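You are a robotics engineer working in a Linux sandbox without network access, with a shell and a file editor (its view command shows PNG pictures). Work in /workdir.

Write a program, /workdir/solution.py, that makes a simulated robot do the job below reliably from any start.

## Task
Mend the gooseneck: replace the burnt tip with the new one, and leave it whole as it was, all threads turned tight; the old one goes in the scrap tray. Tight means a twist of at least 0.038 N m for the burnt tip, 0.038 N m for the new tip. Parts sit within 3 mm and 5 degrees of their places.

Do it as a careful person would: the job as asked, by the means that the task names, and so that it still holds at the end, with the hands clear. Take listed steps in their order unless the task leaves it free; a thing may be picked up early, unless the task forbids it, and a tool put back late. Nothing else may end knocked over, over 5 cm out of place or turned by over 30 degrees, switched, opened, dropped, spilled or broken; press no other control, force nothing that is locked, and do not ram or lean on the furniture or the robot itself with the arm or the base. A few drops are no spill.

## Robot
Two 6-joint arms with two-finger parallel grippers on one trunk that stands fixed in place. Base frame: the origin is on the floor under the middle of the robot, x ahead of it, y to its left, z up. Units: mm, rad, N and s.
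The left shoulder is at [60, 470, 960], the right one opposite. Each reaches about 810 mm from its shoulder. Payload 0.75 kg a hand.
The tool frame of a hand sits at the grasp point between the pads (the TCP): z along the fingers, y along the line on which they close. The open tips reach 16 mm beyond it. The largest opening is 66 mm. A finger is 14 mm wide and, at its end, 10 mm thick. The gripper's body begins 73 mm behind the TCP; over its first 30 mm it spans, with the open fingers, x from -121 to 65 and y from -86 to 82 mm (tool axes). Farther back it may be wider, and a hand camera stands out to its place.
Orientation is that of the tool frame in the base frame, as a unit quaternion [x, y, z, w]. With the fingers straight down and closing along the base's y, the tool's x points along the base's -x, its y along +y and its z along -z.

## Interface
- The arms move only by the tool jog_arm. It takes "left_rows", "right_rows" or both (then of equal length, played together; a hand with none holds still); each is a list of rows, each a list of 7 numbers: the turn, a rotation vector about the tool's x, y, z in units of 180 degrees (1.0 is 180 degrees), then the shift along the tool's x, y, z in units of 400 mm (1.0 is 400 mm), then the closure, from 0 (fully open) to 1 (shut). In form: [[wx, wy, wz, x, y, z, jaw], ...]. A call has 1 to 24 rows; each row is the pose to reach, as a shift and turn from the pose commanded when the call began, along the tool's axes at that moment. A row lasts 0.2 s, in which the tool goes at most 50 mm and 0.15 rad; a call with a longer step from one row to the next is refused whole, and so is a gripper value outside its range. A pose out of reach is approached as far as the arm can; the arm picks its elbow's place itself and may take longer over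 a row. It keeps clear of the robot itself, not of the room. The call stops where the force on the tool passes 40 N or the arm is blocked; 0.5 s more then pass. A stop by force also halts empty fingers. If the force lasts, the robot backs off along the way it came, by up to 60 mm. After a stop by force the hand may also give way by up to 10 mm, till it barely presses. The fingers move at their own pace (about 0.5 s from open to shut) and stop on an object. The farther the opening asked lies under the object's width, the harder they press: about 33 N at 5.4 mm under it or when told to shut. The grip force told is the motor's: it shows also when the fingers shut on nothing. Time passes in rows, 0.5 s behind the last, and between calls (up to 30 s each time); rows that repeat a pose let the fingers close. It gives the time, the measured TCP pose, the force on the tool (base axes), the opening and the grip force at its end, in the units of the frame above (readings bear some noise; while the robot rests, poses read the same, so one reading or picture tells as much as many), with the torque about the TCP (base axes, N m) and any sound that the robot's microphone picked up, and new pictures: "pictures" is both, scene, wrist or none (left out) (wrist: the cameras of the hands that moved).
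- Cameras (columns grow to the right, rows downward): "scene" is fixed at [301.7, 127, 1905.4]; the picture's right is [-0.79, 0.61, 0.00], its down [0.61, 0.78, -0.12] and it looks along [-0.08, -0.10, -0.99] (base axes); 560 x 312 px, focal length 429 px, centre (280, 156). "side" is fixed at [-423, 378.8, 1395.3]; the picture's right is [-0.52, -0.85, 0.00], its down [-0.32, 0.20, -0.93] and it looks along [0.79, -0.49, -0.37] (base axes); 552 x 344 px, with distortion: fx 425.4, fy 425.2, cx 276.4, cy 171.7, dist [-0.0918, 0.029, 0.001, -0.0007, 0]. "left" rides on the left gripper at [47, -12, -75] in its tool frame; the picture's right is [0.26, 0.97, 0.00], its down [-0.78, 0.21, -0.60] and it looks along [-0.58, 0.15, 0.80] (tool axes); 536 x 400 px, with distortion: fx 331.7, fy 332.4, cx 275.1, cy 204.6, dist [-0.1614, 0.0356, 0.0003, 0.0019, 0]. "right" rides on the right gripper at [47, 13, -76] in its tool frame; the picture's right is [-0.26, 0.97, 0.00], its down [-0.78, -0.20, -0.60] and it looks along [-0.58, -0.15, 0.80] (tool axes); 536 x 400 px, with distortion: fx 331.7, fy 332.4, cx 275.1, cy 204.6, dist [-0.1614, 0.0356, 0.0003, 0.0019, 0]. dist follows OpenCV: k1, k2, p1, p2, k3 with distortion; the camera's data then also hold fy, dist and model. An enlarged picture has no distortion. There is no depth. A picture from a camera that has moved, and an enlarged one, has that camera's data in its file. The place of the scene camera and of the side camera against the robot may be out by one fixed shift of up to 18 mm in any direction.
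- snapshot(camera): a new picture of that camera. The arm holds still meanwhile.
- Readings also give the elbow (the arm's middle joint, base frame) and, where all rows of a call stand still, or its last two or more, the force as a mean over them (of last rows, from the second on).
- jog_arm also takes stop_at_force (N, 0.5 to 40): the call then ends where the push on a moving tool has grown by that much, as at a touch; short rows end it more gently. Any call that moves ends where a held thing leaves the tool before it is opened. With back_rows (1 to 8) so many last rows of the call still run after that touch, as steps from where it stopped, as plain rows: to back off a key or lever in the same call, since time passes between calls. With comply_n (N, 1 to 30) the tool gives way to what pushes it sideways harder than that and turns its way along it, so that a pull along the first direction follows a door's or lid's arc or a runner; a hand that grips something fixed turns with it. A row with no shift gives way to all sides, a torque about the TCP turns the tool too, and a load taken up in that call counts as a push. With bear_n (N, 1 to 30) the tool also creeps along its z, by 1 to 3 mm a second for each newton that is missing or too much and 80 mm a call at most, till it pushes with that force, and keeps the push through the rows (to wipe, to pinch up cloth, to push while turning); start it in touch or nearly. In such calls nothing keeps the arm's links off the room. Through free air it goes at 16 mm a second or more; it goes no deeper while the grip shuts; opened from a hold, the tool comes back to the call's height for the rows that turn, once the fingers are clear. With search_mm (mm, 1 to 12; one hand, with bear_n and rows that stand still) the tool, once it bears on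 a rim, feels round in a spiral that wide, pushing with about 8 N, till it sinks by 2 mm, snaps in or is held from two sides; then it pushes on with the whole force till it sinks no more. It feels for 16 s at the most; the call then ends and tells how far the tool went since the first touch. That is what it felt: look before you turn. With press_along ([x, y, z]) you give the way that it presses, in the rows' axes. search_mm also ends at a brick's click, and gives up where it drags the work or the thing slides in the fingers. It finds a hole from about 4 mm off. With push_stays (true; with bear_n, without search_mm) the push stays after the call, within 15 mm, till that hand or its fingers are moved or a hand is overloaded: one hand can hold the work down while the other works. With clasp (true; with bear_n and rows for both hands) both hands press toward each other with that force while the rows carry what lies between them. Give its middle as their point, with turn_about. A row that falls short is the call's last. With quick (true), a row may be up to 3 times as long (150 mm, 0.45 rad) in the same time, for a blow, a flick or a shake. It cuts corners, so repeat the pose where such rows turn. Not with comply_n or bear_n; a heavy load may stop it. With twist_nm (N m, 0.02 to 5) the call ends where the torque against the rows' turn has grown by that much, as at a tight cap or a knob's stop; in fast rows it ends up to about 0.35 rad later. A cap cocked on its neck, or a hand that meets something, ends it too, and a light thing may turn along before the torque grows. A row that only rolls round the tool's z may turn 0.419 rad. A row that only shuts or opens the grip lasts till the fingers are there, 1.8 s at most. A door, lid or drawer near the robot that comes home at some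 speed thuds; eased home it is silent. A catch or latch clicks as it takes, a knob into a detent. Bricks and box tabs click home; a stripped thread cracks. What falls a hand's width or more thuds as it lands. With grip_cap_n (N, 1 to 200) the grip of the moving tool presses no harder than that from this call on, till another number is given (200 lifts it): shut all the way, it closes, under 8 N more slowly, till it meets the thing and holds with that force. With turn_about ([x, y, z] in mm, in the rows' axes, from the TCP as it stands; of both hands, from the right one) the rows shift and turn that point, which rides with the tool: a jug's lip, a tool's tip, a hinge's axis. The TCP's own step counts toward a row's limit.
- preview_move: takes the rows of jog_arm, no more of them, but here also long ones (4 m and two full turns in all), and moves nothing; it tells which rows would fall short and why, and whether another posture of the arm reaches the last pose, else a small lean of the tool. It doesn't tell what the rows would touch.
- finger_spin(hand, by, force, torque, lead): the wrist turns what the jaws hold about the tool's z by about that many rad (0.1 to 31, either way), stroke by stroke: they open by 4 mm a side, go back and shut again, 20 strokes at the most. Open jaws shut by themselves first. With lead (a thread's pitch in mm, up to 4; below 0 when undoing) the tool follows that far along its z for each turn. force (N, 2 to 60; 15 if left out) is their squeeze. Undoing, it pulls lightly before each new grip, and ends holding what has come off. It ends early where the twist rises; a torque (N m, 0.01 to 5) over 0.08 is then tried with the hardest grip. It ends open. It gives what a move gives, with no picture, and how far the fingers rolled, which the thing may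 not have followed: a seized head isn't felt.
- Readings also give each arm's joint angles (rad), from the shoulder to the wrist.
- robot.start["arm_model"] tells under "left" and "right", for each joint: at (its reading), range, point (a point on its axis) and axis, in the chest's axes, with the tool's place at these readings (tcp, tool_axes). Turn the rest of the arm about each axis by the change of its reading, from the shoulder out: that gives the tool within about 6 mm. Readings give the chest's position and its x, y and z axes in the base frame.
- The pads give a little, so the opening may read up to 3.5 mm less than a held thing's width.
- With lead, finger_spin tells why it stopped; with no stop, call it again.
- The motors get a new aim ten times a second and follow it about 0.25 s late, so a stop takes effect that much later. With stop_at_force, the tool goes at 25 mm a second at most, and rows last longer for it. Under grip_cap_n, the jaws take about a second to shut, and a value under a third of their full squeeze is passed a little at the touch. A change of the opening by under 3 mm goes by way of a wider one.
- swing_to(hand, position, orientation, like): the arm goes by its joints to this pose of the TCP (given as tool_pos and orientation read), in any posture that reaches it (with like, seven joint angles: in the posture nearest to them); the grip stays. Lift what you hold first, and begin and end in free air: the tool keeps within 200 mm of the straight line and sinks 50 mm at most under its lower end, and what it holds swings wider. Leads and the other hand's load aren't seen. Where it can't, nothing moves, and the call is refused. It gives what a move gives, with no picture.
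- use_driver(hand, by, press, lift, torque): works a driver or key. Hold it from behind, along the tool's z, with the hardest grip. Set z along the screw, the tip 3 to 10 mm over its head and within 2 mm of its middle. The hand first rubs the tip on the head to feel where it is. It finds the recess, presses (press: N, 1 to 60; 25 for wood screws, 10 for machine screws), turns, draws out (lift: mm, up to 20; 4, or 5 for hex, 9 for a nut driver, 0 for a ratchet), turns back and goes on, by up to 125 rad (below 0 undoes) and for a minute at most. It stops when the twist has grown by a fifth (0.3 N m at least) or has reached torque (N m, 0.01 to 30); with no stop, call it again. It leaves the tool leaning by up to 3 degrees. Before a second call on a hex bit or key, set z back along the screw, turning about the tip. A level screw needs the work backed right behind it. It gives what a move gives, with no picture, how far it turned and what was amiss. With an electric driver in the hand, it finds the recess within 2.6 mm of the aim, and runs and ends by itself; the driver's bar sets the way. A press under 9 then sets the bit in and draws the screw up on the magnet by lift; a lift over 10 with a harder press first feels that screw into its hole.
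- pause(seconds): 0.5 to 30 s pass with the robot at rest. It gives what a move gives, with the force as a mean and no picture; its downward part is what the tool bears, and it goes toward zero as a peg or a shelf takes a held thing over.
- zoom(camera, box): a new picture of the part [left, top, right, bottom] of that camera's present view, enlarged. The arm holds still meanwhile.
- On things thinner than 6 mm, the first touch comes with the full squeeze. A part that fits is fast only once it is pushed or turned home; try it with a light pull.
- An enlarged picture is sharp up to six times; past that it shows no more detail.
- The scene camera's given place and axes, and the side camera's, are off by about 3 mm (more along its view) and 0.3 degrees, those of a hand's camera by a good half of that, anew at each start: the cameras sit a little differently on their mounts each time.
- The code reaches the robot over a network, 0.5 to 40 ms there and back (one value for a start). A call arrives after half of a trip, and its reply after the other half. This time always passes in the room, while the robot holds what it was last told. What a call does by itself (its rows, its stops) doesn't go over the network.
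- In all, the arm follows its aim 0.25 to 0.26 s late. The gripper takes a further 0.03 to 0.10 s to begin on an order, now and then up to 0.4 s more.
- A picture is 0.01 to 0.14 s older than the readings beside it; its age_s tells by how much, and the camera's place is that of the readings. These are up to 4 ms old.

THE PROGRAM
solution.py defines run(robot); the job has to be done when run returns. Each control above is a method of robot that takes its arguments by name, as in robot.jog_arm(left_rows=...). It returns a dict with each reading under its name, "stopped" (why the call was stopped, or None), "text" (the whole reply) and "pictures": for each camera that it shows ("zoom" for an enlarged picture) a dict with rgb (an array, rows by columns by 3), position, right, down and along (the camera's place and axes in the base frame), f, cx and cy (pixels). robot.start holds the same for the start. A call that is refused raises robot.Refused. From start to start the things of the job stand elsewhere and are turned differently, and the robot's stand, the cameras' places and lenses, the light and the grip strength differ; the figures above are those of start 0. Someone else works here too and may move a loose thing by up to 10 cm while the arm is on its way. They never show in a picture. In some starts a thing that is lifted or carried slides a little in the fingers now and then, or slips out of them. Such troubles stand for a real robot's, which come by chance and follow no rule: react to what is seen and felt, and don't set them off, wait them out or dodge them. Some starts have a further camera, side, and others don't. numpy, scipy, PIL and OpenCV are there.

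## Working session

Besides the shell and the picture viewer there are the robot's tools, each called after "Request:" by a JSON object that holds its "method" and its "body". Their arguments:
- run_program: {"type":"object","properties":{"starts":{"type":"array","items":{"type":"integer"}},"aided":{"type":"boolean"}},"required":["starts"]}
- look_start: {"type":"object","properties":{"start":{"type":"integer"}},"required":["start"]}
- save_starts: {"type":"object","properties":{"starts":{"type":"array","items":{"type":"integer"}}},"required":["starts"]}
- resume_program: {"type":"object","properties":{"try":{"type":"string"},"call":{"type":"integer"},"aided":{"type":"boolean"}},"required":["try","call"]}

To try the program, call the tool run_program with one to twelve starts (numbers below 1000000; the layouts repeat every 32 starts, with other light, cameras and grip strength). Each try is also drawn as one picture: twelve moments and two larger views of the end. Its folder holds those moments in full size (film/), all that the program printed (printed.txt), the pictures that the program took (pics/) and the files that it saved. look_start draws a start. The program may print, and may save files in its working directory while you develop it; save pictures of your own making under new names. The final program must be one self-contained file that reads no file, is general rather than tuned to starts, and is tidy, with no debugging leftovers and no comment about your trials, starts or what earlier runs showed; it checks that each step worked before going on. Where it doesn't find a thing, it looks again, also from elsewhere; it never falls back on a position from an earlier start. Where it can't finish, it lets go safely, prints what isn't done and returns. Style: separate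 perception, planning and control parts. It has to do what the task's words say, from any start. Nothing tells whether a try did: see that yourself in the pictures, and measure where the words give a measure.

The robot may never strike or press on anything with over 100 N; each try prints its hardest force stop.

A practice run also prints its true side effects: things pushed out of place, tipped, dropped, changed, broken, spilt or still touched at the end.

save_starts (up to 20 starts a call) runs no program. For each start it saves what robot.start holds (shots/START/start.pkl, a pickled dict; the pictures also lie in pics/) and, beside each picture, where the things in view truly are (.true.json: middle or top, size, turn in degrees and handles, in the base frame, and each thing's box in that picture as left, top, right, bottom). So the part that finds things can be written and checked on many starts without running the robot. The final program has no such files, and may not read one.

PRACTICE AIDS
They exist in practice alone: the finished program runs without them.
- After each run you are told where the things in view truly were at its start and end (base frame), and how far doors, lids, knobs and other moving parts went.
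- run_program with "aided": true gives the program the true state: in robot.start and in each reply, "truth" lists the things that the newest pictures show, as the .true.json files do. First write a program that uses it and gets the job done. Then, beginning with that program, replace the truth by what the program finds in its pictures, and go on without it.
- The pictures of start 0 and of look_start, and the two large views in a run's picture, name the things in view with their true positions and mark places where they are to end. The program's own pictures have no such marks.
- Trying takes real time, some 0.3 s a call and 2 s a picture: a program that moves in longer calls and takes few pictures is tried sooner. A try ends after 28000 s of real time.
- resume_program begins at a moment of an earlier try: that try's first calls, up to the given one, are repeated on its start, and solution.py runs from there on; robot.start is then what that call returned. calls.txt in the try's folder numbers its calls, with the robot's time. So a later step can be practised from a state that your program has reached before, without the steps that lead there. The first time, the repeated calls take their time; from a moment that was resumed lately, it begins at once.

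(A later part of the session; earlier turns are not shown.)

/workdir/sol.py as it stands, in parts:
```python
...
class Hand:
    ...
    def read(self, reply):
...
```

```bash
cd /workdir && sed -n 1131,1690p sol.py
```

```text
class Planner:
    """Plans for one hand among the present obstacles."""

    def __init__(self, hand, room, *ignored):
        self.hand, self.room, self.obstacles = hand, room, room.obstacles(*ignored)

    def clearance(self, q, opening, load=None):
        """The least gap to spare round arm and hand, and round the points of a load in the tool frame."""
        elbow, wrist, tool = self.hand.links(q)
        points, gaps = hand_points(round(opening))
        if load is not None:
            points, gaps = np.r_[points, load], np.r_[gaps, np.zeros(len(load))]
        arm = np.r_[np.linspace(elbow, wrist, 16), np.linspace(wrist, apply(tool, [0, 0, -125]), 5)]
        points, gaps = np.r_[apply(tool, points), arm], np.r_[gaps, np.full(len(arm), 46.0)]
        low = points[:, 2] - gaps < self.room.table.z + 190
        return (self.obstacles.distance(points[low]) - gaps[low]).min(initial=30.0)

    def stop(self, tool, way, opening, load=None):
        """A Stop if the tool can go straight between this pose and one that is shifted by way."""
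        hand, gaps, q = self.hand, [], np.zeros(6)
        for share in (0, 0.12, 0.4, 0.7, 1):
            q = hand.joints_for(moved(tool, share * way), q[5])
            gaps.append(self.clearance(q, opening, load if share > 0.2 else None) if hand.kin.comfortable(q) else -1)
            if gaps[-1] < 3 * share:
                return None
        strain = max(0.7 - hand.kin.bend(q), 0) + 0.03 * abs(q[5]) + 0.1 * abs(q[3])
        return Stop(strain + 0.12 * max(5 - min(gaps[1:]), 0), tool, moved(tool, way), q, opening)

    def place(self, part, hold, frames, keep_turn=False):
        """The best Stop that brings the held part to one of the (cost, frame) options, turned about its axis."""
        options = []
        for cost, frame in frames:
            tools = frame @ SPINS @ inverse(hold)
            lean = np.arccos(np.clip(-tools[:, 2, 2], -1, 1))
            costs = cost + 0.5 * lean + keep_turn * abs(SPIN_ANGLES)
            options += list(zip(costs[lean < 1.1], tools[lean < 1.1]))
        return cheapest(options, lambda tool: self.stop(tool, part.lift * UP, part.span(hold) + PLAY))

    def grasp_poses(self, part, style):
        """The grasps of a style that get a part between the pads: number of turn and spin, tool pose, opening."""
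        frame = part.frame if lean_of(part.frame) < 0.1 else axis_frame(part.frame[:3, 3], part.frame[:3, 2])
        floor = style.floor + min(self.obstacles.ground(part.middle), part.shape.surface(frame)[:, 2].min())
        opening, by_ends = part.span(style.turns[0].T) + style.play, style.turns is END_TO_END
        height = part.shape.length / 2 if by_ends else part.grip_height + style.along * part.shape.length
        point, ends = apply(frame, height * UP), grid([-7, 7.5], [-opening / 2, opening / 2], FINGER_END)
        if opening > FULL_OPENING or floor > point[2] - 2.5:
            return
        for tilt, turned in enumerate(style.turns):
            for spin, R in enumerate(frame[:3, :3] @ SPINS[:, :3, :3] @ turned):
                if R[2, 2] < -0.5 and abs(R[2, 1]) < 0.15:
                    tool = pose(R, point - R @ [style.aside, 0, PAD])
                    tool = moved(tool, max(floor - apply(tool, ends)[:, 2].min(), 0) * UP)
                    if not by_ends or abs(apply(inverse(tool), point)[0]) < 4.5:
                        yield tilt, spin, tool, opening

    def grasp(self, part, use, keep_turn=False, styles=PLAIN_GRASP):
        """The best Stop for a grasp from which use(hold) finds a way on."""
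        options, onward, surface = [], {}, part.shape.surface(part.frame, step=8.0)
        for style in styles:
            for tilt, spin, tool, opening in self.grasp_poses(part, style):
                kind, lean = (style, tilt, spin * keep_turn), np.pi - lean_of(tool)
                options.append((style.cost + lean, kind, tool, part.lift * UP, opening))
                if lean > 0.5:
                    slant = part.lift * (0.7 * UP - unit(tool[:3, 2] * [1, 1, 0]))
                    options.append((style.cost + lean + 0.3, kind, tool, slant, opening))

        def build(kind, tool, way, opening):
            stop = onward.get(kind, True) and self.stop(tool, way, opening, apply(inverse(tool), surface))
            if stop and kind not in onward:
                onward[kind] = use(inverse(tool) @ part.frame)
            if not stop or not onward[kind]:
                return None
            unseen = self.unseen(stop.hover @ self.hand.mount, part.axis_points())
            return replace(stop, cost=stop.cost + onward[kind].cost + unseen)

        return cheapest(options, build)

    def unseen(self, camera, points):
        """The share of the points that are hidden from a camera pose or lie at the edge of its view."""
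        at_edge = unit(points - camera[:3, 3]) @ camera[:3, 2] < np.cos(0.5)
        return self.obstacles.blocks(camera[:3, 3], points) + at_edge.mean()

    def upright(self, position, most_lean):
        """A tool pose pointing down, leaning outward no more than the reach needs; None beyond most_lean degrees."""
        outward = about(2, np.arctan2(*(position - self.hand.shoulder)[1::-1]))
        tools = (pose(outward @ about(1, np.pi - np.radians(lean)), position) for lean in np.arange(0, most_lean, 0.5))
        return next((T for T in tools if self.hand.kin.bend(self.hand.joints_for(T)) > 0.33), None)

    def on_axis(self, height, most_lean, rolled=0.0):
        """A Stop with the tool at a height on the gooseneck's axis and the wrist rolled by an angle."""
        position, roll = self.room.on_axis(height)[:3, 3], pose(about(2, rolled + self.hand.errors[5]))
        above, hover = self.upright(position + 12 * UP, most_lean), self.upright(position + 42 * UP, 20)
        if above is None or hover is None:
            raise Trouble("the gooseneck is out of reach")
        return Stop(0.0, moved(above, -12 * UP) @ roll, hover @ roll, self.hand.joints_for(hover @ roll, rolled))

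    def way_up(self):
        """A tool pose straight above the present one that is clear of everything, as far as the arm reaches."""
        hand = self.hand
        load = hand.held and hand.held.shape.surface(hand.hold, step=8.0)
        for rise in range(0, 110, 10):
            tool = moved(hand.tool, rise * UP)
            q = hand.joints_for(tool, hand.q[5])
            if self.clearance(q, hand.opening, load) > 15 or hand.kin.bend(q) < 0.15:
                break
        return tool

    def view(self, points, others, screens):
        """Joint angles for a clear look at the points, from another side than the given eyes."""
        hand, target, options = self.hand, points.mean(0), []
        for azimuth, lean, distance in grid(np.radians(range(0, 360, 20)), [-0.15, 0.1, 0.35], [210, 270, 340, 420]):
            R = about(2, azimuth) @ about(1, np.pi - lean)
            along = R @ hand.mount[:3, 2]
            alike = max((along @ unit(target - eye) for eye in others), default=0.0)
            tool = pose(R, target - distance * along - R @ hand.mount[:3, 3])
            options.append((distance / 400 + abs(lean) * 0.3 + 4 * max(alike - 0.65, 0), tool))

        def build(tool):
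            q = hand.joints_for(tool)
            near_body = tool[0, 3] < hand.shoulder[0] + 125
            if near_body or not hand.kin.comfortable(q) or self.clearance(q, FULL_OPENING) < 25:
                return None
            hidden = screens.blocks((tool @ hand.mount)[:3, 3], points)
            return Stop(3 * hidden + 0.1 * abs(q - hand.q).max(), tool, tool, q)

        best = cheapest(options, build)
        return best and best.joints

    def route(self, goal, load):
        """Joint angles along a way to the goal that lifts the hand as far as the obstacles ask."""
        hand = self.hand

        def raised(q):
            ways = [q]
            for rise in (50, 110, 170):
                higher = hand.joints_for(moved(hand.pose_at(q), rise * UP), q[5])
                ways.append(higher if hand.kin.comfortable(higher) else ways[-1] - [0, 0.12, 0, 0, 0, 0])
            return ways

        opening = hand.opening
        wanted = min(15.0, self.clearance(hand.q, opening, load) - 2, self.clearance(goal, opening, load) - 2)
        outs, ins, tried = raised(hand.q), raised(goal), []
        for out, into in sorted(np.ndindex(4, 4), key=sum):
            corners = outs[:out + 1] + ins[into::-1]
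            path = np.concatenate([np.linspace(a, b, int((abs(b - a) / STRIDE).max()) + 2)[1:]
                                   for a, b in zip(corners, corners[1:])])
            between = np.concatenate([np.linspace(a, b, 4)[1:] for a, b in zip([hand.q, *path], path)])
            tried.append((min(self.clearance(q, opening, load) for q in between), path))
            if tried[-1][0] >= wanted:
                break
        gap, path = max(tried, key=lambda option: option[0])
        if gap < min(wanted, 0):
            raise Trouble("there is no clear way for the arm")
        return list(path)


def anywhere(hand, hold):
    """The use that any hold serves."""
    return Stop(0.0, hand.tool, hand.tool, hand.q)


class Errand:
    """Plans how a part gets into the worker's fingers for a use, by way of the table where one grasp does not do.

    A use is a function of a hand and a hold that gives the Stop where the held part is wanted, or None.
    """

    def __init__(self, room, worker, helper, part, use, keep_turn=False, clear_of=()):
        self.room, self.worker, self.helper = room, worker, helper
        self.part, self.use, self.keep_turn, self.clear_of = part, use, keep_turn, clear_of
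        self.known_places = {}

    def with_part(self, part):
        """This errand, or for another part one that gets it out of this one's way."""
        if part is self.part:
            return self
        return Errand(self.room, self.worker, self.helper, part, anywhere, clear_of=[self.part.middle])

    def spots(self, *hands):
        """Bare places within the hands' reach, with costs; the best first."""
        return [(cost, spot) for cost, spot in self.room.free_spots(self.part, [hand.shoulder for hand in hands])
                if all(np.linalg.norm(spot - point) > 150 for point in self.clear_of)]

    def grasp(self, hand, frame, use, **options):
        planner = Planner(hand, self.room, self.part)
        return planner.grasp(replace(self.part, frame=frame), partial(use, hand), **options)

    def stand(self, hand, hold):
        """The use that stands the part where the worker can take it for its own use."""
        def places():
            for cost, spot in self.spots(hand, self.worker)[:24]:
                frame = pose(self.room.gooseneck[:3, :3], spot)
                yield cost, frame, self.grasp(self.worker, frame, self.use)
        return self.put_down(hand, hold, "standing", places())

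    def lay(self, hand, hold):
        """The use that lays the part with its nose toward the worker's shoulder, so that it can be stood up."""
        def places():
            shape = self.part.shape
            for (cost, spot), swerve in product(self.spots(hand, self.worker)[:12], (0.0, -0.6, 0.6)):
                axis = level(np.arctan2(*(self.worker.shoulder - spot)[1::-1]) + swerve)
                frame = axis_frame(spot + (shape.width / 2 + 0.5) * UP - shape.length / 2 * axis, axis)
                yield cost, frame, self.grasp(self.worker, frame, self.stand)
        return self.put_down(hand, hold, "lying", places())

    def leave(self, hand, hold):
        """The use that lets the part go just over a bare place, turned as it is now."""
        frame = hand.tool @ hold
        under = np.r_[self.part.shape.middle(frame)[:2], self.part.shape.surface(frame)[:, 2].min()]
        frames = [(cost + gap / 4, moved(frame, spot - under + gap * UP))
                  for cost, spot in self.spots(hand)[:12] for gap in (0, 6, 14)]
        return Planner(hand, self.room, self.part).place(self.part, hold, frames, keep_turn=True)

    def put_down(self, hand, hold, posture, places):
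        """The best Stop at one of the first few (cost, frame, onward Stop) places that have a way on."""
        key = hand, posture, self.room.tray.tobytes(), self.part.frame.tobytes()
        if key not in self.known_places:
            self.known_places[key] = list(islice((place for place in places if place[2]), 6))
        frames = [(cost + 0.5 * onward.cost + gap / 2, moved(frame, gap * UP))
                  for cost, frame, onward in self.known_places[key] for gap in (0, 3)]
        return Planner(hand, self.room, self.part).place(self.part, hold, frames)

    def way_down(self, hand):
        """The best use that the grasp allows for getting the held part on the table."""
        return next((use for use in (self.stand, self.lay) if use(hand, hand.hold)), self.leave)

    def best_grasp(self):
        """The hand and the grasp that serve the use, or else bring the part a step nearer to it; or None."""
        frame, hands = self.part.frame, (self.worker, self.helper)
        stop = self.grasp(self.worker, frame, self.use, keep_turn=self.keep_turn)
        if stop:
            return self.worker, stop
        for use, styles in ((self.stand, PLAIN_GRASP), (self.lay, PLAIN_GRASP), (self.lay, CRAMPED_GRASPS)):
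            options = [(hand, self.grasp(hand, frame, use, styles=styles)) for hand in hands]
            options = [(hand, stop) for hand, stop in options if stop]
            if options:
                return min(options, key=lambda option: option[1].cost + 0.5 * (option[0] is self.helper))
        return None

    def is_blocked_by(self, other):
        if other is self.part or not other.resting or self.room.on_neck(other) or self.room.in_tray(other):
            return False
        room = replace(self.room, parts=[part for part in self.room.parts if part is not other])
        return Errand(room, self.worker, self.helper, self.part, self.use, self.keep_turn).best_grasp() is not None

    def next_grasp(self):
        """The part to take next, which is this one unless another blocks it, with the hand and the grasp."""
        for part in chain([self.part], filter(self.is_blocked_by, self.room.parts)):
            choice = self.with_part(part).best_grasp()
            if choice:
                return part, *choice
        raise Trouble(f"the {self.part.name} lies where it cannot be grasped")


# ======================================================================================================
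# Control: one arm with its gripper and camera
# ======================================================================================================

PARKED = np.array([0.0, -0.33, 1.59, 0.0, 1.9, 0.0])
SAG = np.array([0.0, 0.017, 0.008, 0.0, 0.001, 0.0])               # how far a joint hangs beyond its aim
SLACK = np.array([0.0022, 0.014, 0.007, 0.002, 0.0015, 0.0035])    # how far friction lets it trail its aim


class Hand:
    """Moves one arm through its joint friction and keeps track of where its tool truly is."""

    def __init__(self, robot, side, table):
        self.robot, self.side, self.table = robot, side, table
        self.kin = Kinematics(robot.start, side)
        self.errors = np.zeros(9)      # true minus read: six joint angles, then the base's place
        self.doubt = np.diag(np.array([0.02, 0.02, 0.025, 0.015, 0.045, 0.015, 12, 12, 12]) ** 2)
        self.located = False           # the errors have been measured
        self.adrift = True             # the pose that the robot is commanded to is not known exactly
        self.closure = 0.0
        self.held = self.hold = None   # the part in the fingers and its frame in the tool frame
        self.snapped = False           # something was heard to snap home
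        self.last_view = None
        self.read(robot.start)
        self.looked_at, self.aim = self.reading, self.reading - SAG
        self.gains = white_balance(robot.start["pictures"][side])
        view = View(robot.start["pictures"][side])
        self.mount = find_mount(view, inverse(self.kin.forward(self.reading)) @ view.T, self.opening)

    def read(self, reply):
        self.reading = self.kin.angles(reply[self.side + "_joint angles"])
        self.read_place = np.array(reply[self.side + "_tool_pos"])
        self.opening = reply[self.side + "_gripper_width"]
        self.force = np.array(reply[self.side + "_wrist_force"])
        self.torque = np.array(reply[self.side + "_wrist_torque"])
        self.snapped |= any(sound in str(reply.get("heard")) for sound in ("snap", "click"))
        return reply

    @property
    def q(self):
        return self.reading + self.errors[:6]

    @property
    def tool(self):
        return self.pose_at(self.q)

    @property
    def parked(self):
        return abs(self.reading - PARKED).max() < 0.1

    @property
    def shoulder(self):
        return self.kin.shoulder + self.errors[6:]

    def links(self, q):
        elbow, wrist, tool = self.kin.links(q)
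        return elbow + self.errors[6:], wrist + self.errors[6:], moved(tool, self.errors[6:])

    def pose_at(self, q):
        return self.links(q)[2]

    def joints_for(self, T, roll_near=0.0):
        return self.kin.inverse(moved(T, -self.errors[6:]), roll_near)

    # ---- seeing

    def picture(self, picture, sides=(-1, 1)):
        view = View(picture, self.tool @ self.mount, self.gains)
        for side in sides:
            view.hide(apply(self.tool, finger_sections(self.opening, side).reshape(-1, 3)))
        return view

    def look(self):
        """Takes a picture and, where it shows enough of the table, corrects the tool's pose by it."""
        self.come_to_rest()
        view = self.picture(self.robot.snapshot(camera=self.side)["pictures"][self.side])
        if self.held:
            view.hide(self.held.shape.surface(self.tool @ self.hold), margin=8)
        expected = view.T
        view.aligned = self.located and align_finely(view, self.table)
        if not view.aligned:
            view.T = expected
            view.aligned = align_roughly(view, self.table) and align_finely(view, self.table)
            if self.located and np.linalg.norm(view.eye - expected[:3, 3]) > 0.4 * HOLE_PITCH:
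                view.aligned = False
        if view.aligned:
            self.learn(view.T @ inverse(self.mount))
        view.T = self.tool @ self.mount
        self.last_view = view
        return view

    def enlarge(self, point, radius, sides=(-1, 1)):
        """An enlarged picture round a point, taken from the pose of the last look."""
        view = self.last_view
        half = view.size / view.size[1] * np.clip(radius * view.scale(point), view.size[1] / 12, view.size[1] / 2)
        middle = np.clip(view.project(point), half, view.size - half)
        box = [int(value) for value in np.rint(np.r_[middle - half, middle + half])]
        return self.picture(self.robot.zoom(camera=self.side, box=box)["pictures"]["zoom"], sides)

    def learn(self, seen):
        """Kalman update of the reading errors by a measured tool pose."""
        way = self.reading - self.looked_at
        travel = np.linalg.norm(way[:3]) + 0.3 * np.linalg.norm(way[3:5])
        self.doubt += np.diag(np.r_[np.full(6, 0.002 + 0.006 * travel), np.full(3, 0.2 + travel)] ** 2)
        prior = self.errors
        for _ in range(3):
            H = np.c_[self.kin.jacobian(self.q), np.eye(6, 3)]
            miss = np.r_[seen[:3, 3] - self.tool[:3, 3], turn_of(seen[:3, :3] @ self.tool[:3, :3].T)]
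            gain = self.doubt @ H.T @ np.linalg.inv(H @ self.doubt @ H.T + np.diag([0.02] * 3 + [1e-4] * 3) ** 2)
            self.errors = prior + gain @ (miss + H @ (self.errors - prior))
        self.doubt = (np.eye(9) - gain @ H) @ self.doubt
        self.looked_at, self.located = self.reading, True

    # ---- moving

    def swing(self, aim):
        """Goes to motor aims by an absolute command, after which the commanded pose is known again."""
        T, like = self.kin.forward(aim), np.zeros(7)
        like[self.kin.JOINTS] = aim * self.kin.signs
        self.read(self.robot.swing_to(hand=self.side, position=T[:3, 3].tolist(), like=like.tolist(),
                                      orientation=Rotation.from_matrix(T[:3, :3]).as_quat().tolist()))
        self.aim, self.adrift = aim, False

    def send(self, aims):
        """Plays motor aims as rows; steps too long for a row are split."""
        steps, last = [], self.aim
        for aim in aims:
            step = inverse(self.kin.forward(last)) @ self.kin.forward(aim)
            limit = 0.14 if (aim - last)[:5].any() else 0.4
            count = int(max(np.linalg.norm(step[:3, 3]) / 44, np.linalg.norm(turn_of(step[:3, :3])) / limit,
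                            abs(aim - last).max() / 0.4)) + 1
            steps += list(np.linspace(last, aim, count + 1)[1:])
            last = aim
        for batch in np.array_split(steps, -(-len(steps) // 24)):
            start = inverse(self.kin.forward(self.aim))
            rows = [[*(turn_of(T[:3, :3]) / np.pi).tolist(), *(T[:3, 3] / 400).tolist(), self.closure]
                    for T in (start @ self.kin.forward(aim) for aim in batch)]
            reply = self.read(self.robot.jog_arm(**{self.side + "_rows": rows}))
            self.aim = batch[-1]
            if reply.get("stopped") or "out of reach" in reply["text"] or abs(self.reading - self.aim).max() > 0.2:
                self.aim, self.adrift = self.reading - SAG, True
                raise Mishap(f"the {self.side} arm was stopped: {reply.get('stopped') or 'it fell short'}")
            if self.held and self.opening < self.held.shape.width / 2:
                raise Mishap(f"the {self.held.name} slipped out of the fingers")

    def follow(self, path, rest=True, extra=np.zeros((2, 6))):
        """Leads the joints along a path, aiming ahead of each by its friction and an extra for either way.

        With rest, the aims then go back to where they no longer push.
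        """
        anchor, heading, aims = self.q, np.zeros(6), []
        for q in path:
            moving = abs(q - anchor) > 0.0008
            heading, anchor = np.where(moving, np.sign(q - anchor), heading), np.where(moving, q, anchor)
            lead = heading * SLACK + (heading > 0) * extra[0] + (heading < 0) * extra[1]
            aims.append(q - self.errors[:6] - SAG + lead)
        self.send(aims + ([aims[-1], aims[-1], aims[-1] - lead] if rest else []))
        return heading

    def slide(self, goal, pace=20.0, **options):
        """Moves the tool in a straight line, pace mm a row."""
        start, q, path = self.tool, self.q, []
        spin, shift = turn_of(goal[:3, :3] @ start[:3, :3].T), goal[:3, 3] - start[:3, 3]
        count = int(max(np.linalg.norm(shift) / pace, np.linalg.norm(spin) / 0.1)) + 1
        for share in np.linspace(0, 1, count + 1)[1:]:
            q = self.joints_for(pose(turn(spin * share) @ start[:3, :3], start[:3, 3] + shift * share), q[5])
            path.append(q)
        return self.follow(path, **options)

    def settle(self, goal, sideways=0.6, height=1.0, tries=12):
        """Corrects the tool's place until it is within the tolerances.

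        Sticking joints move in jumps, so the tolerances widen from try to try: a fair result is kept.
        """
        extra = np.zeros((2, 6))
        for widening in 1 + 0.18 * np.arange(tries):
            miss = self.tool[:3, 3] - goal[:3, 3]
            if np.hypot(*miss[:2]) < widening * sideways and abs(miss[2]) < widening * height:
                break
            heading = self.slide(goal, pace=6.0, extra=extra)
            behind = np.clip(self.joints_for(goal, self.q[5]) - self.q, -0.008, 0.008)
            extra = np.clip(extra + 0.7 * behind * np.array([heading > 0, heading < 0]), -0.01, 0.01)

    def roll(self, angle):
        """Turns only the last joint, and gives the twist that then holds it back."""
        self.send([np.r_[self.aim[:5], angle]])
        return abs(self.torque @ self.tool[:3, 2])

    def grip(self, opening):
        self.closure = float(np.clip(1 - opening / FULL_OPENING, 0, 1))
        self.send([self.aim])

    def release(self, play=PLAY):
        """Opens the fingers; the held part rests where it was held."""
        part, self.held = self.held, None
        part.frame, part.resting = self.tool @ self.hold, True
        self.grip(part.span(self.hold) + play)

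    def wait(self, seconds):
        self.read(self.robot.pause(seconds=seconds))

    def come_to_rest(self):
        """Waits while the arm still creeps."""
        for _ in range(8):
            before = self.read_place
            self.wait(0.5)
            if np.linalg.norm(self.read_place - before) < 0.25:
                return


# ======================================================================================================
# Control: going to look
# ======================================================================================================

AHEAD = np.array([500.0, 0.0, 860.0])      # roughly the middle of the work top


class Scout:
    """Moves the cameras about and keeps the model of the room up to date."""

    def __init__(self, robot):
        self.robot = robot
        self.scene = View(robot.start["pictures"]["scene"])
        self.scene_gains = white_balance(robot.start["pictures"]["scene"])
        self.table = find_table(self.scene, AHEAD)
        self.hands = [Hand(robot, side, self.table) for side in ("left", "right")]
        self.room = self.first_overview = None

    def other(self, hand):
        return self.hands[1 - self.hands.index(hand)]

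    def holder(self, part):
        return next((hand for hand in self.hands if hand.held is part), None)

    def travel(self, hand, joints):
        load = hand.held and hand.held.shape.surface(hand.hold, step=8.0)
        hand.follow(Planner(hand, self.room).route(joints, load) if self.room else [joints])

    def park(self):
        for hand in self.hands:
            if hand.located and not hand.parked:
                self.travel(hand, PARKED + hand.errors[:6])
            if hand.adrift or not hand.parked:
                hand.swing(PARKED - SAG)

    def overview(self):
        """The scene camera's picture at twice its size, with the arms out of the way."""
        self.park()
        width, height = (int(size) // 2 for size in self.scene.size)
        tiles = [[self.robot.zoom(camera="scene", box=[x, y, x + width, y + height])["pictures"]["zoom"]
                  for x in (0, width)] for y in (0, height)]
        rgb = np.vstack([np.hstack([tile["rgb"] for tile in row]) for row in tiles])
        return View({**tiles[0][0], "rgb": rgb}, gains=self.scene_gains)

    def sweep(self, hand, target):
        """Views from a safe height toward a target and to both sides of it."""
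        heading = np.arctan2(*(target - hand.shoulder)[1::-1])
        for turned, out in ((0, 330), (-0.45, 330), (0.45, 330), (-0.2, 430), (0.25, 430)):
            place = np.r_[(hand.shoulder + out * level(heading + turned))[:2], self.table.z + 260]
            self.travel(hand, hand.joints_for(pose(about(2, heading + turned) @ about(1, np.pi), place)))
            view = hand.look()
            if view.aligned:
                yield view

    def take_over(self, hand):
        """Parks the other hand; a hand's first look settles which hole is which by the gooseneck's plate."""
        if not self.other(hand).parked:
            self.park()
        if hand.located:
            return
        for view in self.sweep(hand, self.room.gooseneck[:3, 3]):
            seen = find_gooseneck(view, self.table, self.room.gooseneck[:3, 3], 80)
            if seen is not None:
                jump = self.table.nearest_hole(self.table.at([0, 0]) + self.room.gooseneck[:3, 3] - seen[:3, 3])
                hand.errors[6:] += jump - self.table.at([0, 0])
                view.T = hand.tool @ hand.mount
                self.room.chart.add_squares(view)
                return
        raise Trouble(f"the {hand.side} camera does not make out the table")

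    def nearest_hand(self, point):
        return min(self.hands, key=lambda hand: np.linalg.norm((point - hand.shoulder)[:2]) - 300 * hand.located)

    def survey(self, nozzle, burnt_tip, new_tip):
        """Builds the model of the room and gives the hand that is to do the job."""
        overview = self.first_overview = self.overview()
        views = chain([overview], *(self.sweep(hand, AHEAD) for hand in self.hands))
        frames = (find_gooseneck(view, self.table, AHEAD, 450) for view in views)
        frame = next((frame for frame in frames if frame is not None), None)
        if frame is None:
            raise Trouble("the gooseneck is nowhere to be seen")
        near = frame[:3, 3]
        self.room = room = Room(self.table, frame, Chart(self.table, near), [nozzle, burnt_tip, new_tip])
        room.chart.add_squares(overview)
        room.chart.add_clutter(overview)
        nozzle.frame, nozzle.resting = room.on_axis(NOZZLE_SEAT), True
        self.find_tray(overview)
        hand = min(self.hands, key=lambda hand: np.linalg.norm(0.9 * near + 0.1 * room.tray[:3, 3] - hand.shoulder))
        self.take_over(hand)
        room.chart.add_clutter(hand.last_view)
        if not self.find_on_neck(hand, nozzle, reach=12, heights=[0.0]):
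            raise Mishap("the nozzle is not seen on the gooseneck")
        room.gooseneck = pose(frame[:3, :3], np.r_[nozzle.frame[:2, 3], self.table.z])
        nozzle.frame = room.on_axis(NOZZLE_SEAT)
        burnt_tip.frame, burnt_tip.resting = room.on_axis(TIP_SEAT), True
```

```bash
cd /workdir && sed -n 1691,2252p sol.py
```

```text
        self.find(new_tip)
        return hand

    def searching_views(self, near, overview=None):
        """The overview, then views from the hands all round a place."""
        yield overview or self.overview()
        hand, eyes = self.nearest_hand(near), []
        self.take_over(hand)
        for _ in range(3):
            if self.go_and_look(hand, near[None] + 25 * UP, eyes):
                yield hand.last_view
        for hand in sorted(self.hands, key=lambda other: other is not hand):
            self.take_over(hand)
            yield from self.sweep(hand, self.room.gooseneck[:3, 3])

    def find_tray(self, overview=None):
        near = self.room.gooseneck[:3, 3]
        for view in self.searching_views(near, overview):
            self.room.tray = find_tray(view, self.table, near, 500)
            if self.room.tray is not None:
                return
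        raise Trouble("the scrap tray is nowhere to be seen")

    def check_tray(self, view):
        """Follows the tray if this view shows it somewhere else. Tells whether it shows it."""
        tray = self.room.tray
        seen = find_tray(view, self.table, tray[:3, 3], 130)
        if seen is None:
            return shows_tray(view, tray)
        if np.linalg.norm(seen[:3, 3] - tray[:3, 3]) > (5 if tray_share(view, seen) > 0.6 else 25):
            self.room.tray = seen
        return True

    def go_and_look(self, hand, points, eyes, *ignored):
        """Looks at points from another side than the eyes before. Tells whether the view can be used."""
        joints = Planner(hand, self.room).view(points, eyes, self.room.obstacles(*ignored))
        if joints is None:
            return False
        if not hand.held and hand.closure > 0:
            hand.grip(FULL_OPENING)
        self.travel(hand, joints)
        view = hand.look()
        eyes.append(view.eye)
        if view.aligned:
            self.room.chart.add_squares(view)
        return view.aligned

    def close_pairs(self, hand, part, points, radius):
        """Pairs of enlarged views of the points where a part may be."""
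        eyes, views = [], []
        for _ in range(4):
            if self.go_and_look(hand, points, eyes, part):
                views.append(hand.enlarge(points.mean(0), radius))
                if len(views) > 1:
                    yield views[-2:]

    def find_on_neck(self, hand, part, reach=3, heights=None):
        """Measures a part that sits on the gooseneck, at any depth. Tells whether it is there."""
        seat, length = self.room.on_axis(part.seat), part.shape.length
        points = apply(seat, grid(0, 0, np.linspace(0.5, 1.2, 4) * length))
        for views in islice(self.close_pairs(hand, part, points, 0.55 * length + 12), 2):
            finder = RoundFinder(views, part.shape, part.colour)
            fit = finder.upright(seat, reach, heights or np.arange(-1.5, 0.4 * length, 1.5))
            if finder.proves(fit):
                part.frame, part.resting = fit.frame, True
                return True
        return False

    def hide_others(self, view, part):
        """Keeps the parts whose places are known from being taken for this one."""
        for other in self.room.parts:
            if other.resting and other is not part:
                view.hide(other.shape.surface(other.frame), margin=2)
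        return view

    def leads(self, part, near, possible):
        """Places where a part may be. If it is lost, those where the overview has changed come first."""
        lost = part.frame is not None
        overview = self.overview() if lost else self.first_overview
        if lost:
            change = changes(overview, self.first_overview)
            spread_change = ndimage.maximum_filter(change, 25)

            def likely(point):
                unchanged = overview.shows(point) and sample(spread_change, overview.project(point)) < 0.5
                return possible(point) and not (unchanged and np.linalg.norm(point - near) > 40)

            overview.hide(NOZZLE.surface(self.room.on_axis(NOZZLE_SEAT)))
            finder = RoundFinder([self.hide_others(overview, part)], part.shape, lambda view: change)
            yield from finder.candidates(self.table, near, 400, possible)[:3]
        for accept in (likely if lost else possible, possible):
            for view in self.searching_views(near, overview):
                yield from RoundFinder([view], part.shape, part.colour).candidates(self.table, near, 400, accept)[:2]
            overview = None

    def find(self, part):
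        """Searches for a part whose place is not known."""
        room, refuted = self.room, []
        if part.resting or self.holder(part):
            return
        near = room.gooseneck[:3, 3] if part.frame is None else np.r_[part.middle[:2], self.table.z]
        if part.frame is not None and room.on_neck(part, reach=80) and room.seat_is_free(part):
            hand = self.nearest_hand(room.gooseneck[:3, 3])
            self.take_over(hand)
            if self.find_on_neck(hand, part):
                return

        def possible(point):
            refuted_twice = sum(np.linalg.norm((point - other)[:2]) < 12 for other in refuted) > 1
            return room.on_table(point) and not room.taken(point) and not refuted_twice

        for middle in self.leads(part, near, possible):
            if possible(middle) and self.measure(part, middle):
                return
            refuted.append(middle)
        raise Trouble(f"the {part.name} is nowhere to be seen")

    def measure(self, part, middle, reach=12):
        """Measures a part that may rest within a reach of a point. Tells whether it is there."""
        hand, length = self.nearest_hand(middle), part.shape.length
        self.take_over(hand)
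        points = np.r_[middle[:2], self.table.z + 13] + length / 4 * np.r_[np.eye(3), -np.eye(2, 3)]
        points = points[self.room.obstacles(part).distance(points) > 3]
        if not len(points):
            return False
        for views in islice(self.close_pairs(hand, part, points, 0.55 * length + reach), 2):
            self.check_tray(hand.last_view)
            finder = RoundFinder([self.hide_others(view, part) for view in views], part.shape, part.colour)
            fit = finder.loose(middle, self.table)
            if finder.proves(fit) and not self.room.taken(part.shape.middle(fit.frame)):
                part.frame, part.resting = self.room.bedded(part, fit.frame), True
                return True
        return False

    def confirm(self, hand, part):
        """Measures a part again from the hand that hovers over it. Tells whether it is still there."""
        hand.look()
        finder = RoundFinder([hand.enlarge(part.middle, 0.55 * part.shape.length + 6)], part.shape, part.colour)
        fit = finder.nearby(part.frame)
        part.resting = fit.share > 0.7 or finder.proves(fit)
        if part.resting:
            part.frame = fit.frame
        return part.resting

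    def check_hold(self, hand):
        """Corrects the tool's pose by the table and measures how the held part sits in the fingers."""
        hand.look()
        part, frame, near_finger = hand.held, hand.tool @ hand.hold, np.sign(hand.mount[1, 3])
        view = hand.enlarge(part.shape.middle(frame), 0.5 * part.shape.length + 4, [near_finger])
        fit = RoundFinder([view], part.shape, part.colour).held(frame, hand.tool[:3, :3])
        if fit.share > 0.4:
            hand.hold = inverse(hand.tool) @ fit.frame


# ======================================================================================================
# Control: handling loose parts
# ======================================================================================================

class Handler:
    """Picks parts up and puts them down."""

    def __init__(self, scout):
        self.scout, self.room = scout, scout.room

    def pick(self, hand, part, stop):
        """Shuts the fingers on a resting part."""
        hold = inverse(stop.tool) @ part.frame
        self.scout.take_over(hand)
        hand.grip(part.span(hold) + PLAY)
        self.scout.travel(hand, stop.joints)
        planned = part.frame
        if not self.scout.confirm(hand, part) or np.linalg.norm(part.middle - part.shape.middle(planned)) > 5:
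            raise Mishap(f"the {part.name} has been moved")
        tool, way = part.frame @ inverse(hold), stop.hover[:3, 3] - stop.tool[:3, 3]
        if stop.opening < part.span(hold) + PLAY:
            hand.grip(stop.opening)
        hand.settle(moved(tool, way), sideways=3.0, height=10.0)
        hand.slide(moved(tool, 7 * way / way[2]), pace=12.0)
        hand.look()
        hand.settle(tool)
        self.shut_on(hand, part)

    def shut_on(self, hand, part):
        hand.grip(0)
        part.resting, hold = False, inverse(hand.tool) @ part.frame
        if abs(hand.opening + 1.2 - part.span(hold)) > 2.6:
            raise Mishap(f"the fingers missed the {part.name}")
        hand.held, hand.hold = part, part.centred(hold)

    def fetch(self, errand):
        """Ends with the part in the worker's fingers, held so that it can be used."""
        worker = errand.worker
        for _ in range(8):
            if worker.held is errand.part and errand.use(worker, worker.hold):
                return
            self.empty_hands(errand)
            self.scout.find(errand.part)
            part, hand, stop = errand.next_grasp()
            if not hand.located:
                self.scout.take_over(hand)
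                part, hand, stop = errand.next_grasp()
            self.pick(hand, part, stop)
            hand.slide(stop.hover, pace=8.0)
        raise Trouble(f"the {errand.part.name} cannot be brought into a fitting grasp")

    def empty_hands(self, errand):
        for hand in self.scout.hands:
            if hand.held:
                self.put(hand, errand.with_part(hand.held).way_down(hand))

    def hover(self, hand, use):
        """Carries the held part over its next place, measures the hold there, and gives the frame it is to take."""
        for _ in range(3):
            stop = use(hand, hand.hold)
            if not stop:
                break
            frame, tray = stop.tool @ hand.hold, self.room.tray
            self.scout.travel(hand, stop.joints)
            self.scout.check_hold(hand)
            self.scout.check_tray(hand.last_view)
            change = inverse(stop.tool) @ frame @ inverse(hand.hold)
            same_hold = np.linalg.norm(change[:3, 3]) < 4 and np.linalg.norm(turn_of(change[:3, :3])) < 0.1
            if same_hold and self.room.tray is tray:
                return frame
        raise Mishap(f"the {hand.held.name} cannot be put down as it sits in the fingers")

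    def put(self, hand, use):
        """Sets the held part down gently and draws the hand up."""
        part, frame = hand.held, self.hover(hand, use)
        hand.slide(moved(frame, 7 * UP) @ inverse(hand.hold), pace=12.0)
        self.scout.check_hold(hand)
        tool = frame @ inverse(hand.hold)
        hand.settle(moved(tool, 3 * UP), sideways=1.5, height=1.5)
        for depth in (0.5, 1.5, 2.5):
            hand.slide(moved(tool, -depth * UP), pace=2.0)
            if hand.tool[2, 3] < tool[2, 3] + 0.3:
                break
        hand.release()
        part.frame = self.room.bedded(part, part.frame)
        part.resting = np.sin(2 * lean_of(part.frame)) ** 2 < 0.08
        hand.slide(moved(hand.tool, part.lift * UP), pace=10.0)


# ======================================================================================================
# Control: the job
# ======================================================================================================

TIGHT = 0.07       # N m: well above both the wrist's friction and the twist that is asked for


class Job:
    def __init__(self, robot):
        self.robot = robot
        self.scout = Scout(robot)
        self.nozzle = Part("nozzle", NOZZLE, steel, NOZZLE_SEAT, grip_height=30.0)
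        self.burnt_tip = Part("burnt tip", TIP, soot, TIP_SEAT, grip_height=21.0)
        self.new_tip = Part("new tip", TIP, copper, TIP_SEAT, grip_height=21.0)
        self.hand = self.room = self.handler = None

    def survey(self):
        self.hand = self.scout.survey(self.nozzle, self.burnt_tip, self.new_tip)
        self.room, self.handler = self.scout.room, Handler(self.scout)

    def errand(self, hand, part, use, keep_turn=False):
        return Errand(self.room, hand, self.scout.other(hand), part, use, keep_turn)

    # ---- the nozzle

    def onto_neck(self, hand, hold):
        seat = [(0.0, self.room.on_axis(NOZZLE_SEAT))]
        planner = Planner(hand, self.room, self.nozzle, self.burnt_tip, self.new_tip)
        return hold[2, 2] < -0.8 and planner.place(self.nozzle, hold, seat, keep_turn=True)

    def take_nozzle_off(self):
        """Ends with the nozzle neither on the gooseneck nor in the tray, and the hands empty."""
        nozzle, errand = self.nozzle, self.errand(self.hand, self.nozzle, self.onto_neck)
        self.scout.find(nozzle)
        if nozzle.resting and self.room.on_neck(nozzle):
            self.pull_nozzle(errand)
        elif nozzle.resting and self.room.in_tray(nozzle):
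            self.handler.fetch(errand)
        self.handler.empty_hands(errand)

    def pull_nozzle(self, errand):
        hand, nozzle = self.hand, self.nozzle
        stop = Planner(hand, self.room, nozzle, self.burnt_tip).grasp(nozzle, partial(errand.stand, hand))
        if not stop:
            raise Trouble("the nozzle is out of reach")
        self.handler.pick(hand, nozzle, stop)
        hand.slide(moved(hand.tool, 28 * UP), pace=4.0)
        self.scout.check_hold(hand)
        if (hand.tool @ hand.hold)[2, 3] < self.room.on_axis(NOZZLE_SEAT + 8)[2, 3]:
            raise Mishap("the nozzle did not come off")
        hand.slide(self.room.on_axis(NOZZLE_SEAT + nozzle.lift) @ inverse(hand.hold), pace=8.0)

    def put_nozzle_on(self):
        hand, nozzle, seat = self.hand, self.nozzle, self.room.on_axis(NOZZLE_SEAT)
        self.scout.find(nozzle)
        if not (nozzle.resting and self.room.on_neck(nozzle) and lean_of(nozzle.frame) < 0.04):
            self.handler.fetch(self.errand(hand, nozzle, self.onto_neck, keep_turn=True))
            self.lower_nozzle(self.handler.hover(hand, self.onto_neck))
        if not hand.snapped:
            self.press_nozzle()
        if not self.scout.find_on_neck(hand, nozzle):
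            nozzle.resting = False
            raise Mishap("the nozzle is not seen on the gooseneck")
        if nozzle.frame[2, 3] - seat[2, 3] > (1.8 if hand.snapped else 0.7):
            hand.snapped = False
            raise Mishap("the nozzle is not home")

    def lower_nozzle(self, seat):
        """Threads the held nozzle over tip and diffuser, pushes it on and lets go."""
        hand = self.hand

        def at(height):
            return moved(seat, height * UP) @ inverse(hand.hold)

        hand.settle(at(70), sideways=1.0, height=3.0)
        hand.slide(at(42), pace=6.0)
        for _ in range(3):
            self.scout.check_hold(hand)
            hand.settle(at(39), sideways=0.5, height=2.0)
            hand.slide(at(20), pace=4.0)
            if hand.tool[2, 3] < at(27)[2, 3]:
                break
            hand.slide(at(42), pace=6.0)
        else:
            raise Mishap("the nozzle catches on the diffuser")
        self.scout.check_hold(hand)
        hand.settle(at(20), sideways=0.5, height=3.0, tries=3)
        self.push(at(0), 16.0)
        hand.release()
        hand.slide(moved(hand.tool, 60 * UP), pace=10.0)

    def push(self, tool, force):
        """Aims ever farther below a tool pose, until one step after a snap or until the push reaches the force."""
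        hand = self.hand
        hand.snapped = False
        for depth in range(0, 36, 5):
            last_step = hand.snapped
            hand.slide(moved(tool, -depth * UP), pace=4.0, rest=False)
            if last_step or hand.force[2] > force:
                break
        hand.follow([hand.q])

    def press_nozzle(self):
        """Presses on the nozzle's top with the shut fingers."""
        hand, top = self.hand, self.nozzle.frame[2, 3] - self.room.table.z + NOZZLE.length
        stop = Planner(hand, self.room).on_axis(top + FINGER_END, 8)
        self.scout.travel(hand, stop.joints)
        hand.grip(0)
        hand.look()
        hand.settle(moved(stop.tool, 6 * UP), sideways=1.0, height=2.0)
        self.push(stop.tool, 26.0)
        hand.slide(stop.hover, pace=10.0)

    # ---- the tips

    def screwing_stop(self, rolled):
        """The Stop from which the fingers take the seated tip, with the wrist at one end of its roll."""
        return Planner(self.hand, self.room).on_axis(TIP_SEAT + self.new_tip.grip_height + PAD + 2.8, 4.5, rolled)

    def take_fitted_tip(self, tip, rolled):
        """Comes down on a tip in the socket and shuts the fingers on it."""
        hand, stop = self.hand, self.screwing_stop(rolled)
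        hand.grip(TIP.width + PLAY)
        self.scout.travel(hand, stop.joints)
        hand.look()
        hand.settle(stop.hover, sideways=3.0, height=10.0)
        hand.slide(moved(stop.tool, 6 * UP), pace=10.0)
        hand.look()
        hand.settle(stop.tool)
        self.handler.shut_on(hand, tip)

    def regrip(self, tip, rolled):
        """Lets go of the fitted tip, rolls back and takes it again."""
        hand = self.hand
        hand.release(play=9.0)
        tip.frame = self.room.on_axis(np.clip(tip.frame[2, 3] - self.room.table.z, TIP_SEAT, TIP_SEAT + THREAD))
        hand.roll(rolled)
        hand.look()
        hand.settle(self.screwing_stop(rolled).tool, sideways=0.8, height=1.4)
        self.handler.shut_on(hand, tip)

    def is_free(self, force):
        """Pulls on the held tip with about this force. If it stays in the thread, the pull is taken off again."""
        hand, start = self.hand, self.hand.tool
        for pull in range(3, 12, 2):
            hand.slide(moved(start, pull * UP), pace=3.0, rest=False)
            rise = hand.tool[2, 3] - start[2, 3]
            if hand.force[2] < -force and rise < 0.6 * pull:
                break
            if rise > max(4.0, 0.6 * pull):
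                return True
        hand.follow([hand.q])
        return False

    def unscrew_burnt_tip(self):
        hand, tip = self.hand, self.burnt_tip
        if hand.held:
            return
        self.scout.find(tip)
        if not self.room.on_neck(tip):
            return
        self.take_fitted_tip(tip, ROLL)
        for stroke in range(9):
            hand.roll(-ROLL)
            if self.is_free(5 + stroke):
                hand.slide(self.screwing_stop(-ROLL).hover, pace=8.0)
                self.scout.check_hold(hand)
                return
            self.regrip(tip, ROLL)
        raise Mishap("the burnt tip does not come loose")

    def scrap_burnt_tip(self):
        hand, tip, room = self.hand, self.burnt_tip, self.room

        def use(hand, hold):
            return Planner(hand, room, tip).place(tip, hold, room.tray_places())

        if not self.scout.holder(tip):
            self.scout.find(tip)
            if room.on_neck(tip):
                self.unscrew_burnt_tip()
            elif room.in_tray(tip):
                return
        if not use(hand, pose(about(1, np.pi), 24 * UP)):
            hand = self.scout.other(hand)
        self.handler.fetch(self.errand(hand, tip, use))
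        frame = self.handler.hover(hand, use)
        if not self.scout.check_tray(hand.last_view):
            self.scout.find_tray()
            frame = self.handler.hover(hand, use)
        hand.slide(frame @ inverse(hand.hold), pace=10.0)
        hand.release()
        hand.slide(moved(hand.tool, tip.lift * UP), pace=12.0)
        tip.resting = False
        if not (self.scout.measure(tip, room.tray[:3, 3] + 9 * UP, reach=35) and room.in_tray(tip)):
            raise Mishap("the burnt tip is not seen in the tray")

    def screw_new_tip_in(self):
        hand, tip = self.hand, self.new_tip

        def use(hand, hold):
            straight = hold[2, 2] < -np.cos(0.07) and abs(tip.shape.middle(hold)[0]) < 2.0 and 21 < hold[2, 3] < 36
            return straight and self.screwing_stop(-ROLL)

        self.scout.find(tip)
        if tip.resting and self.room.on_neck(tip):
            self.take_fitted_tip(tip, -ROLL)
        else:
            self.handler.fetch(self.errand(hand, tip, use))
            self.scout.travel(hand, self.screwing_stop(-ROLL).joints)
            self.scout.check_hold(hand)
            if not use(hand, hand.hold):
                raise Mishap("the new tip sits crooked in the fingers")
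            self.start_thread()
            self.regrip(tip, -ROLL)
        self.tighten()
        hand.release()
        hand.slide(self.screwing_stop(hand.reading[5]).hover, pace=10.0)
        if not self.scout.find_on_neck(hand, tip):
            tip.resting = False
            raise Mishap("the new tip is not seen in the gooseneck")
        if tip.frame[2, 3] > self.room.on_axis(TIP_SEAT + 1.2)[2, 3]:
            raise Mishap("the new tip is not home")

    def start_thread(self):
        """Sets the held tip into the socket and turns it until it no longer comes out."""
        hand, rotation = self.hand, self.screwing_stop(-ROLL).tool[:3, :3]

        def at(height):
            return pose(rotation, self.room.on_axis(SOCKET_TOP + height)[:3, 3] - rotation @ hand.hold[:3, 3])

        for _ in range(4):
            hand.slide(at(6), pace=8.0)
            self.scout.check_hold(hand)
            hand.settle(at(2.5), sideways=0.5, height=1.5)
            hand.slide(at(-7), pace=2.5, rest=False)
            hand.roll(ROLL)
            if not self.is_free(9):
                return
            hand.slide(moved(hand.tool, 4 * UP))
            hand.roll(-ROLL)
        raise Mishap("the new tip's thread does not take")

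    def tighten(self):
        """Turns the held tip, stroke by stroke, until the seat holds the wrist back over several steps."""
        hand, twists = self.hand, np.zeros(4)
        for _ in range(8):
            for angle in np.linspace(-ROLL, ROLL, 9)[1:]:
                twists = np.r_[twists[1:], hand.roll(angle)]
                if twists.mean() > TIGHT and np.median(twists) > TIGHT:
                    return
            self.regrip(self.new_tip, -ROLL)
        raise Mishap("the new tip does not come tight")

    # ---- running the steps

    def recover(self):
        """After a mishap: notes a lost part, frees the hands and brings them into free air."""
        room = self.scout.room
        for hand in self.scout.hands:
            if hand.parked or not room:
                continue
            hand.wait(1.5)
            part = hand.held
            if part:
                part.frame = hand.tool @ hand.hold
                in_socket = room.on_neck(part) and part.frame[2, 3] < room.on_axis(part.seat + 7)[2, 3]
                if hand.opening < part.shape.width / 2 or in_socket:
                    hand.release()
                    part.resting = False
            elif hand.closure == 1:
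                hand.grip(hand.opening + PLAY)
            hand.slide(Planner(hand, room).way_up(), pace=10.0)
            if hand.adrift:
                hand.swing(hand.aim)

    def succeeds(self, name, step):
        """Runs a step, and again after each mishap. Tells whether it came to its end."""
        for count in range(7):
            try:
                if count:
                    self.recover()
                step()
                return True
            except (Mishap, self.robot.Refused) as mishap:
                print(f"Mishap in {name}: {mishap}.")
            except Exception as trouble:
                print(f"Giving up {name}: {trouble}.")
                break
        return False

    def clear_hands(self):
        """Puts down what is still held, and parks the arms."""
        self.recover()
        for hand in self.scout.hands:
            if hand.held:
                self.handler.empty_hands(self.errand(hand, hand.held, anywhere))
        self.scout.park()

    def mend(self):
        """Runs the steps in order. Only the scrapping may be put off, and is then tried again at the end."""
        scrapping = "scrapping the burnt tip"
        undone = {"finding the parts": self.survey,
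                  "taking the nozzle off": self.take_nozzle_off,
                  "unscrewing the burnt tip": self.unscrew_burnt_tip,
                  scrapping: self.scrap_burnt_tip,
                  "screwing the new tip in": self.screw_new_tip_in,
                  "putting the nozzle on": self.put_nozzle_on}
        for name in [*undone, scrapping]:
            if name not in undone or self.succeeds(name, undone[name]):
                undone.pop(name, None)
            elif name != scrapping or not self.succeeds("clearing the hands", self.clear_hands):
                break
        self.succeeds("clearing the hands", self.clear_hands)
        print(f"Not done: {', '.join(undone)}." if undone else "The gooseneck is mended.")


def run(robot):
    Job(robot).mend()
```

```bash
cd /workdir && cp sol.py solution.py && cp sol.py old/sol046.py && python3 - <<'E'
import ast,sys
src=open('solution.py').read()
t=ast.parse(src)
names={}
for n in ast.walk(t):
    if isinstance(n,(ast.FunctionDef,ast.ClassDef)): names[n.name]=0
for n in t.body:
    if isinstance(n,ast.Assign):
        for x in ast.walk(n.targets[0]):
            if isinstance(x,ast.Name): names[x.id]=-1
    if isinstance(n,(ast.Import,ast.ImportFrom)):
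        for a in n.names: names[a.asname or a.name]=0
for n in ast.walk(t):
    if isinstance(n,ast.Name) and n.id in names: names[n.id]+=1
    if isinstance(n,ast.Attribute) and n.attr in names: names[n.attr]+=1
print([k for k,v in names.items() if v<=0])
E
grep -n "open(\|truth\|pickle" solution.py; ls runs | tail -5
```

```text
['__init__']
045_start349
045_start350
045_start352
045_start353
045_start358
```

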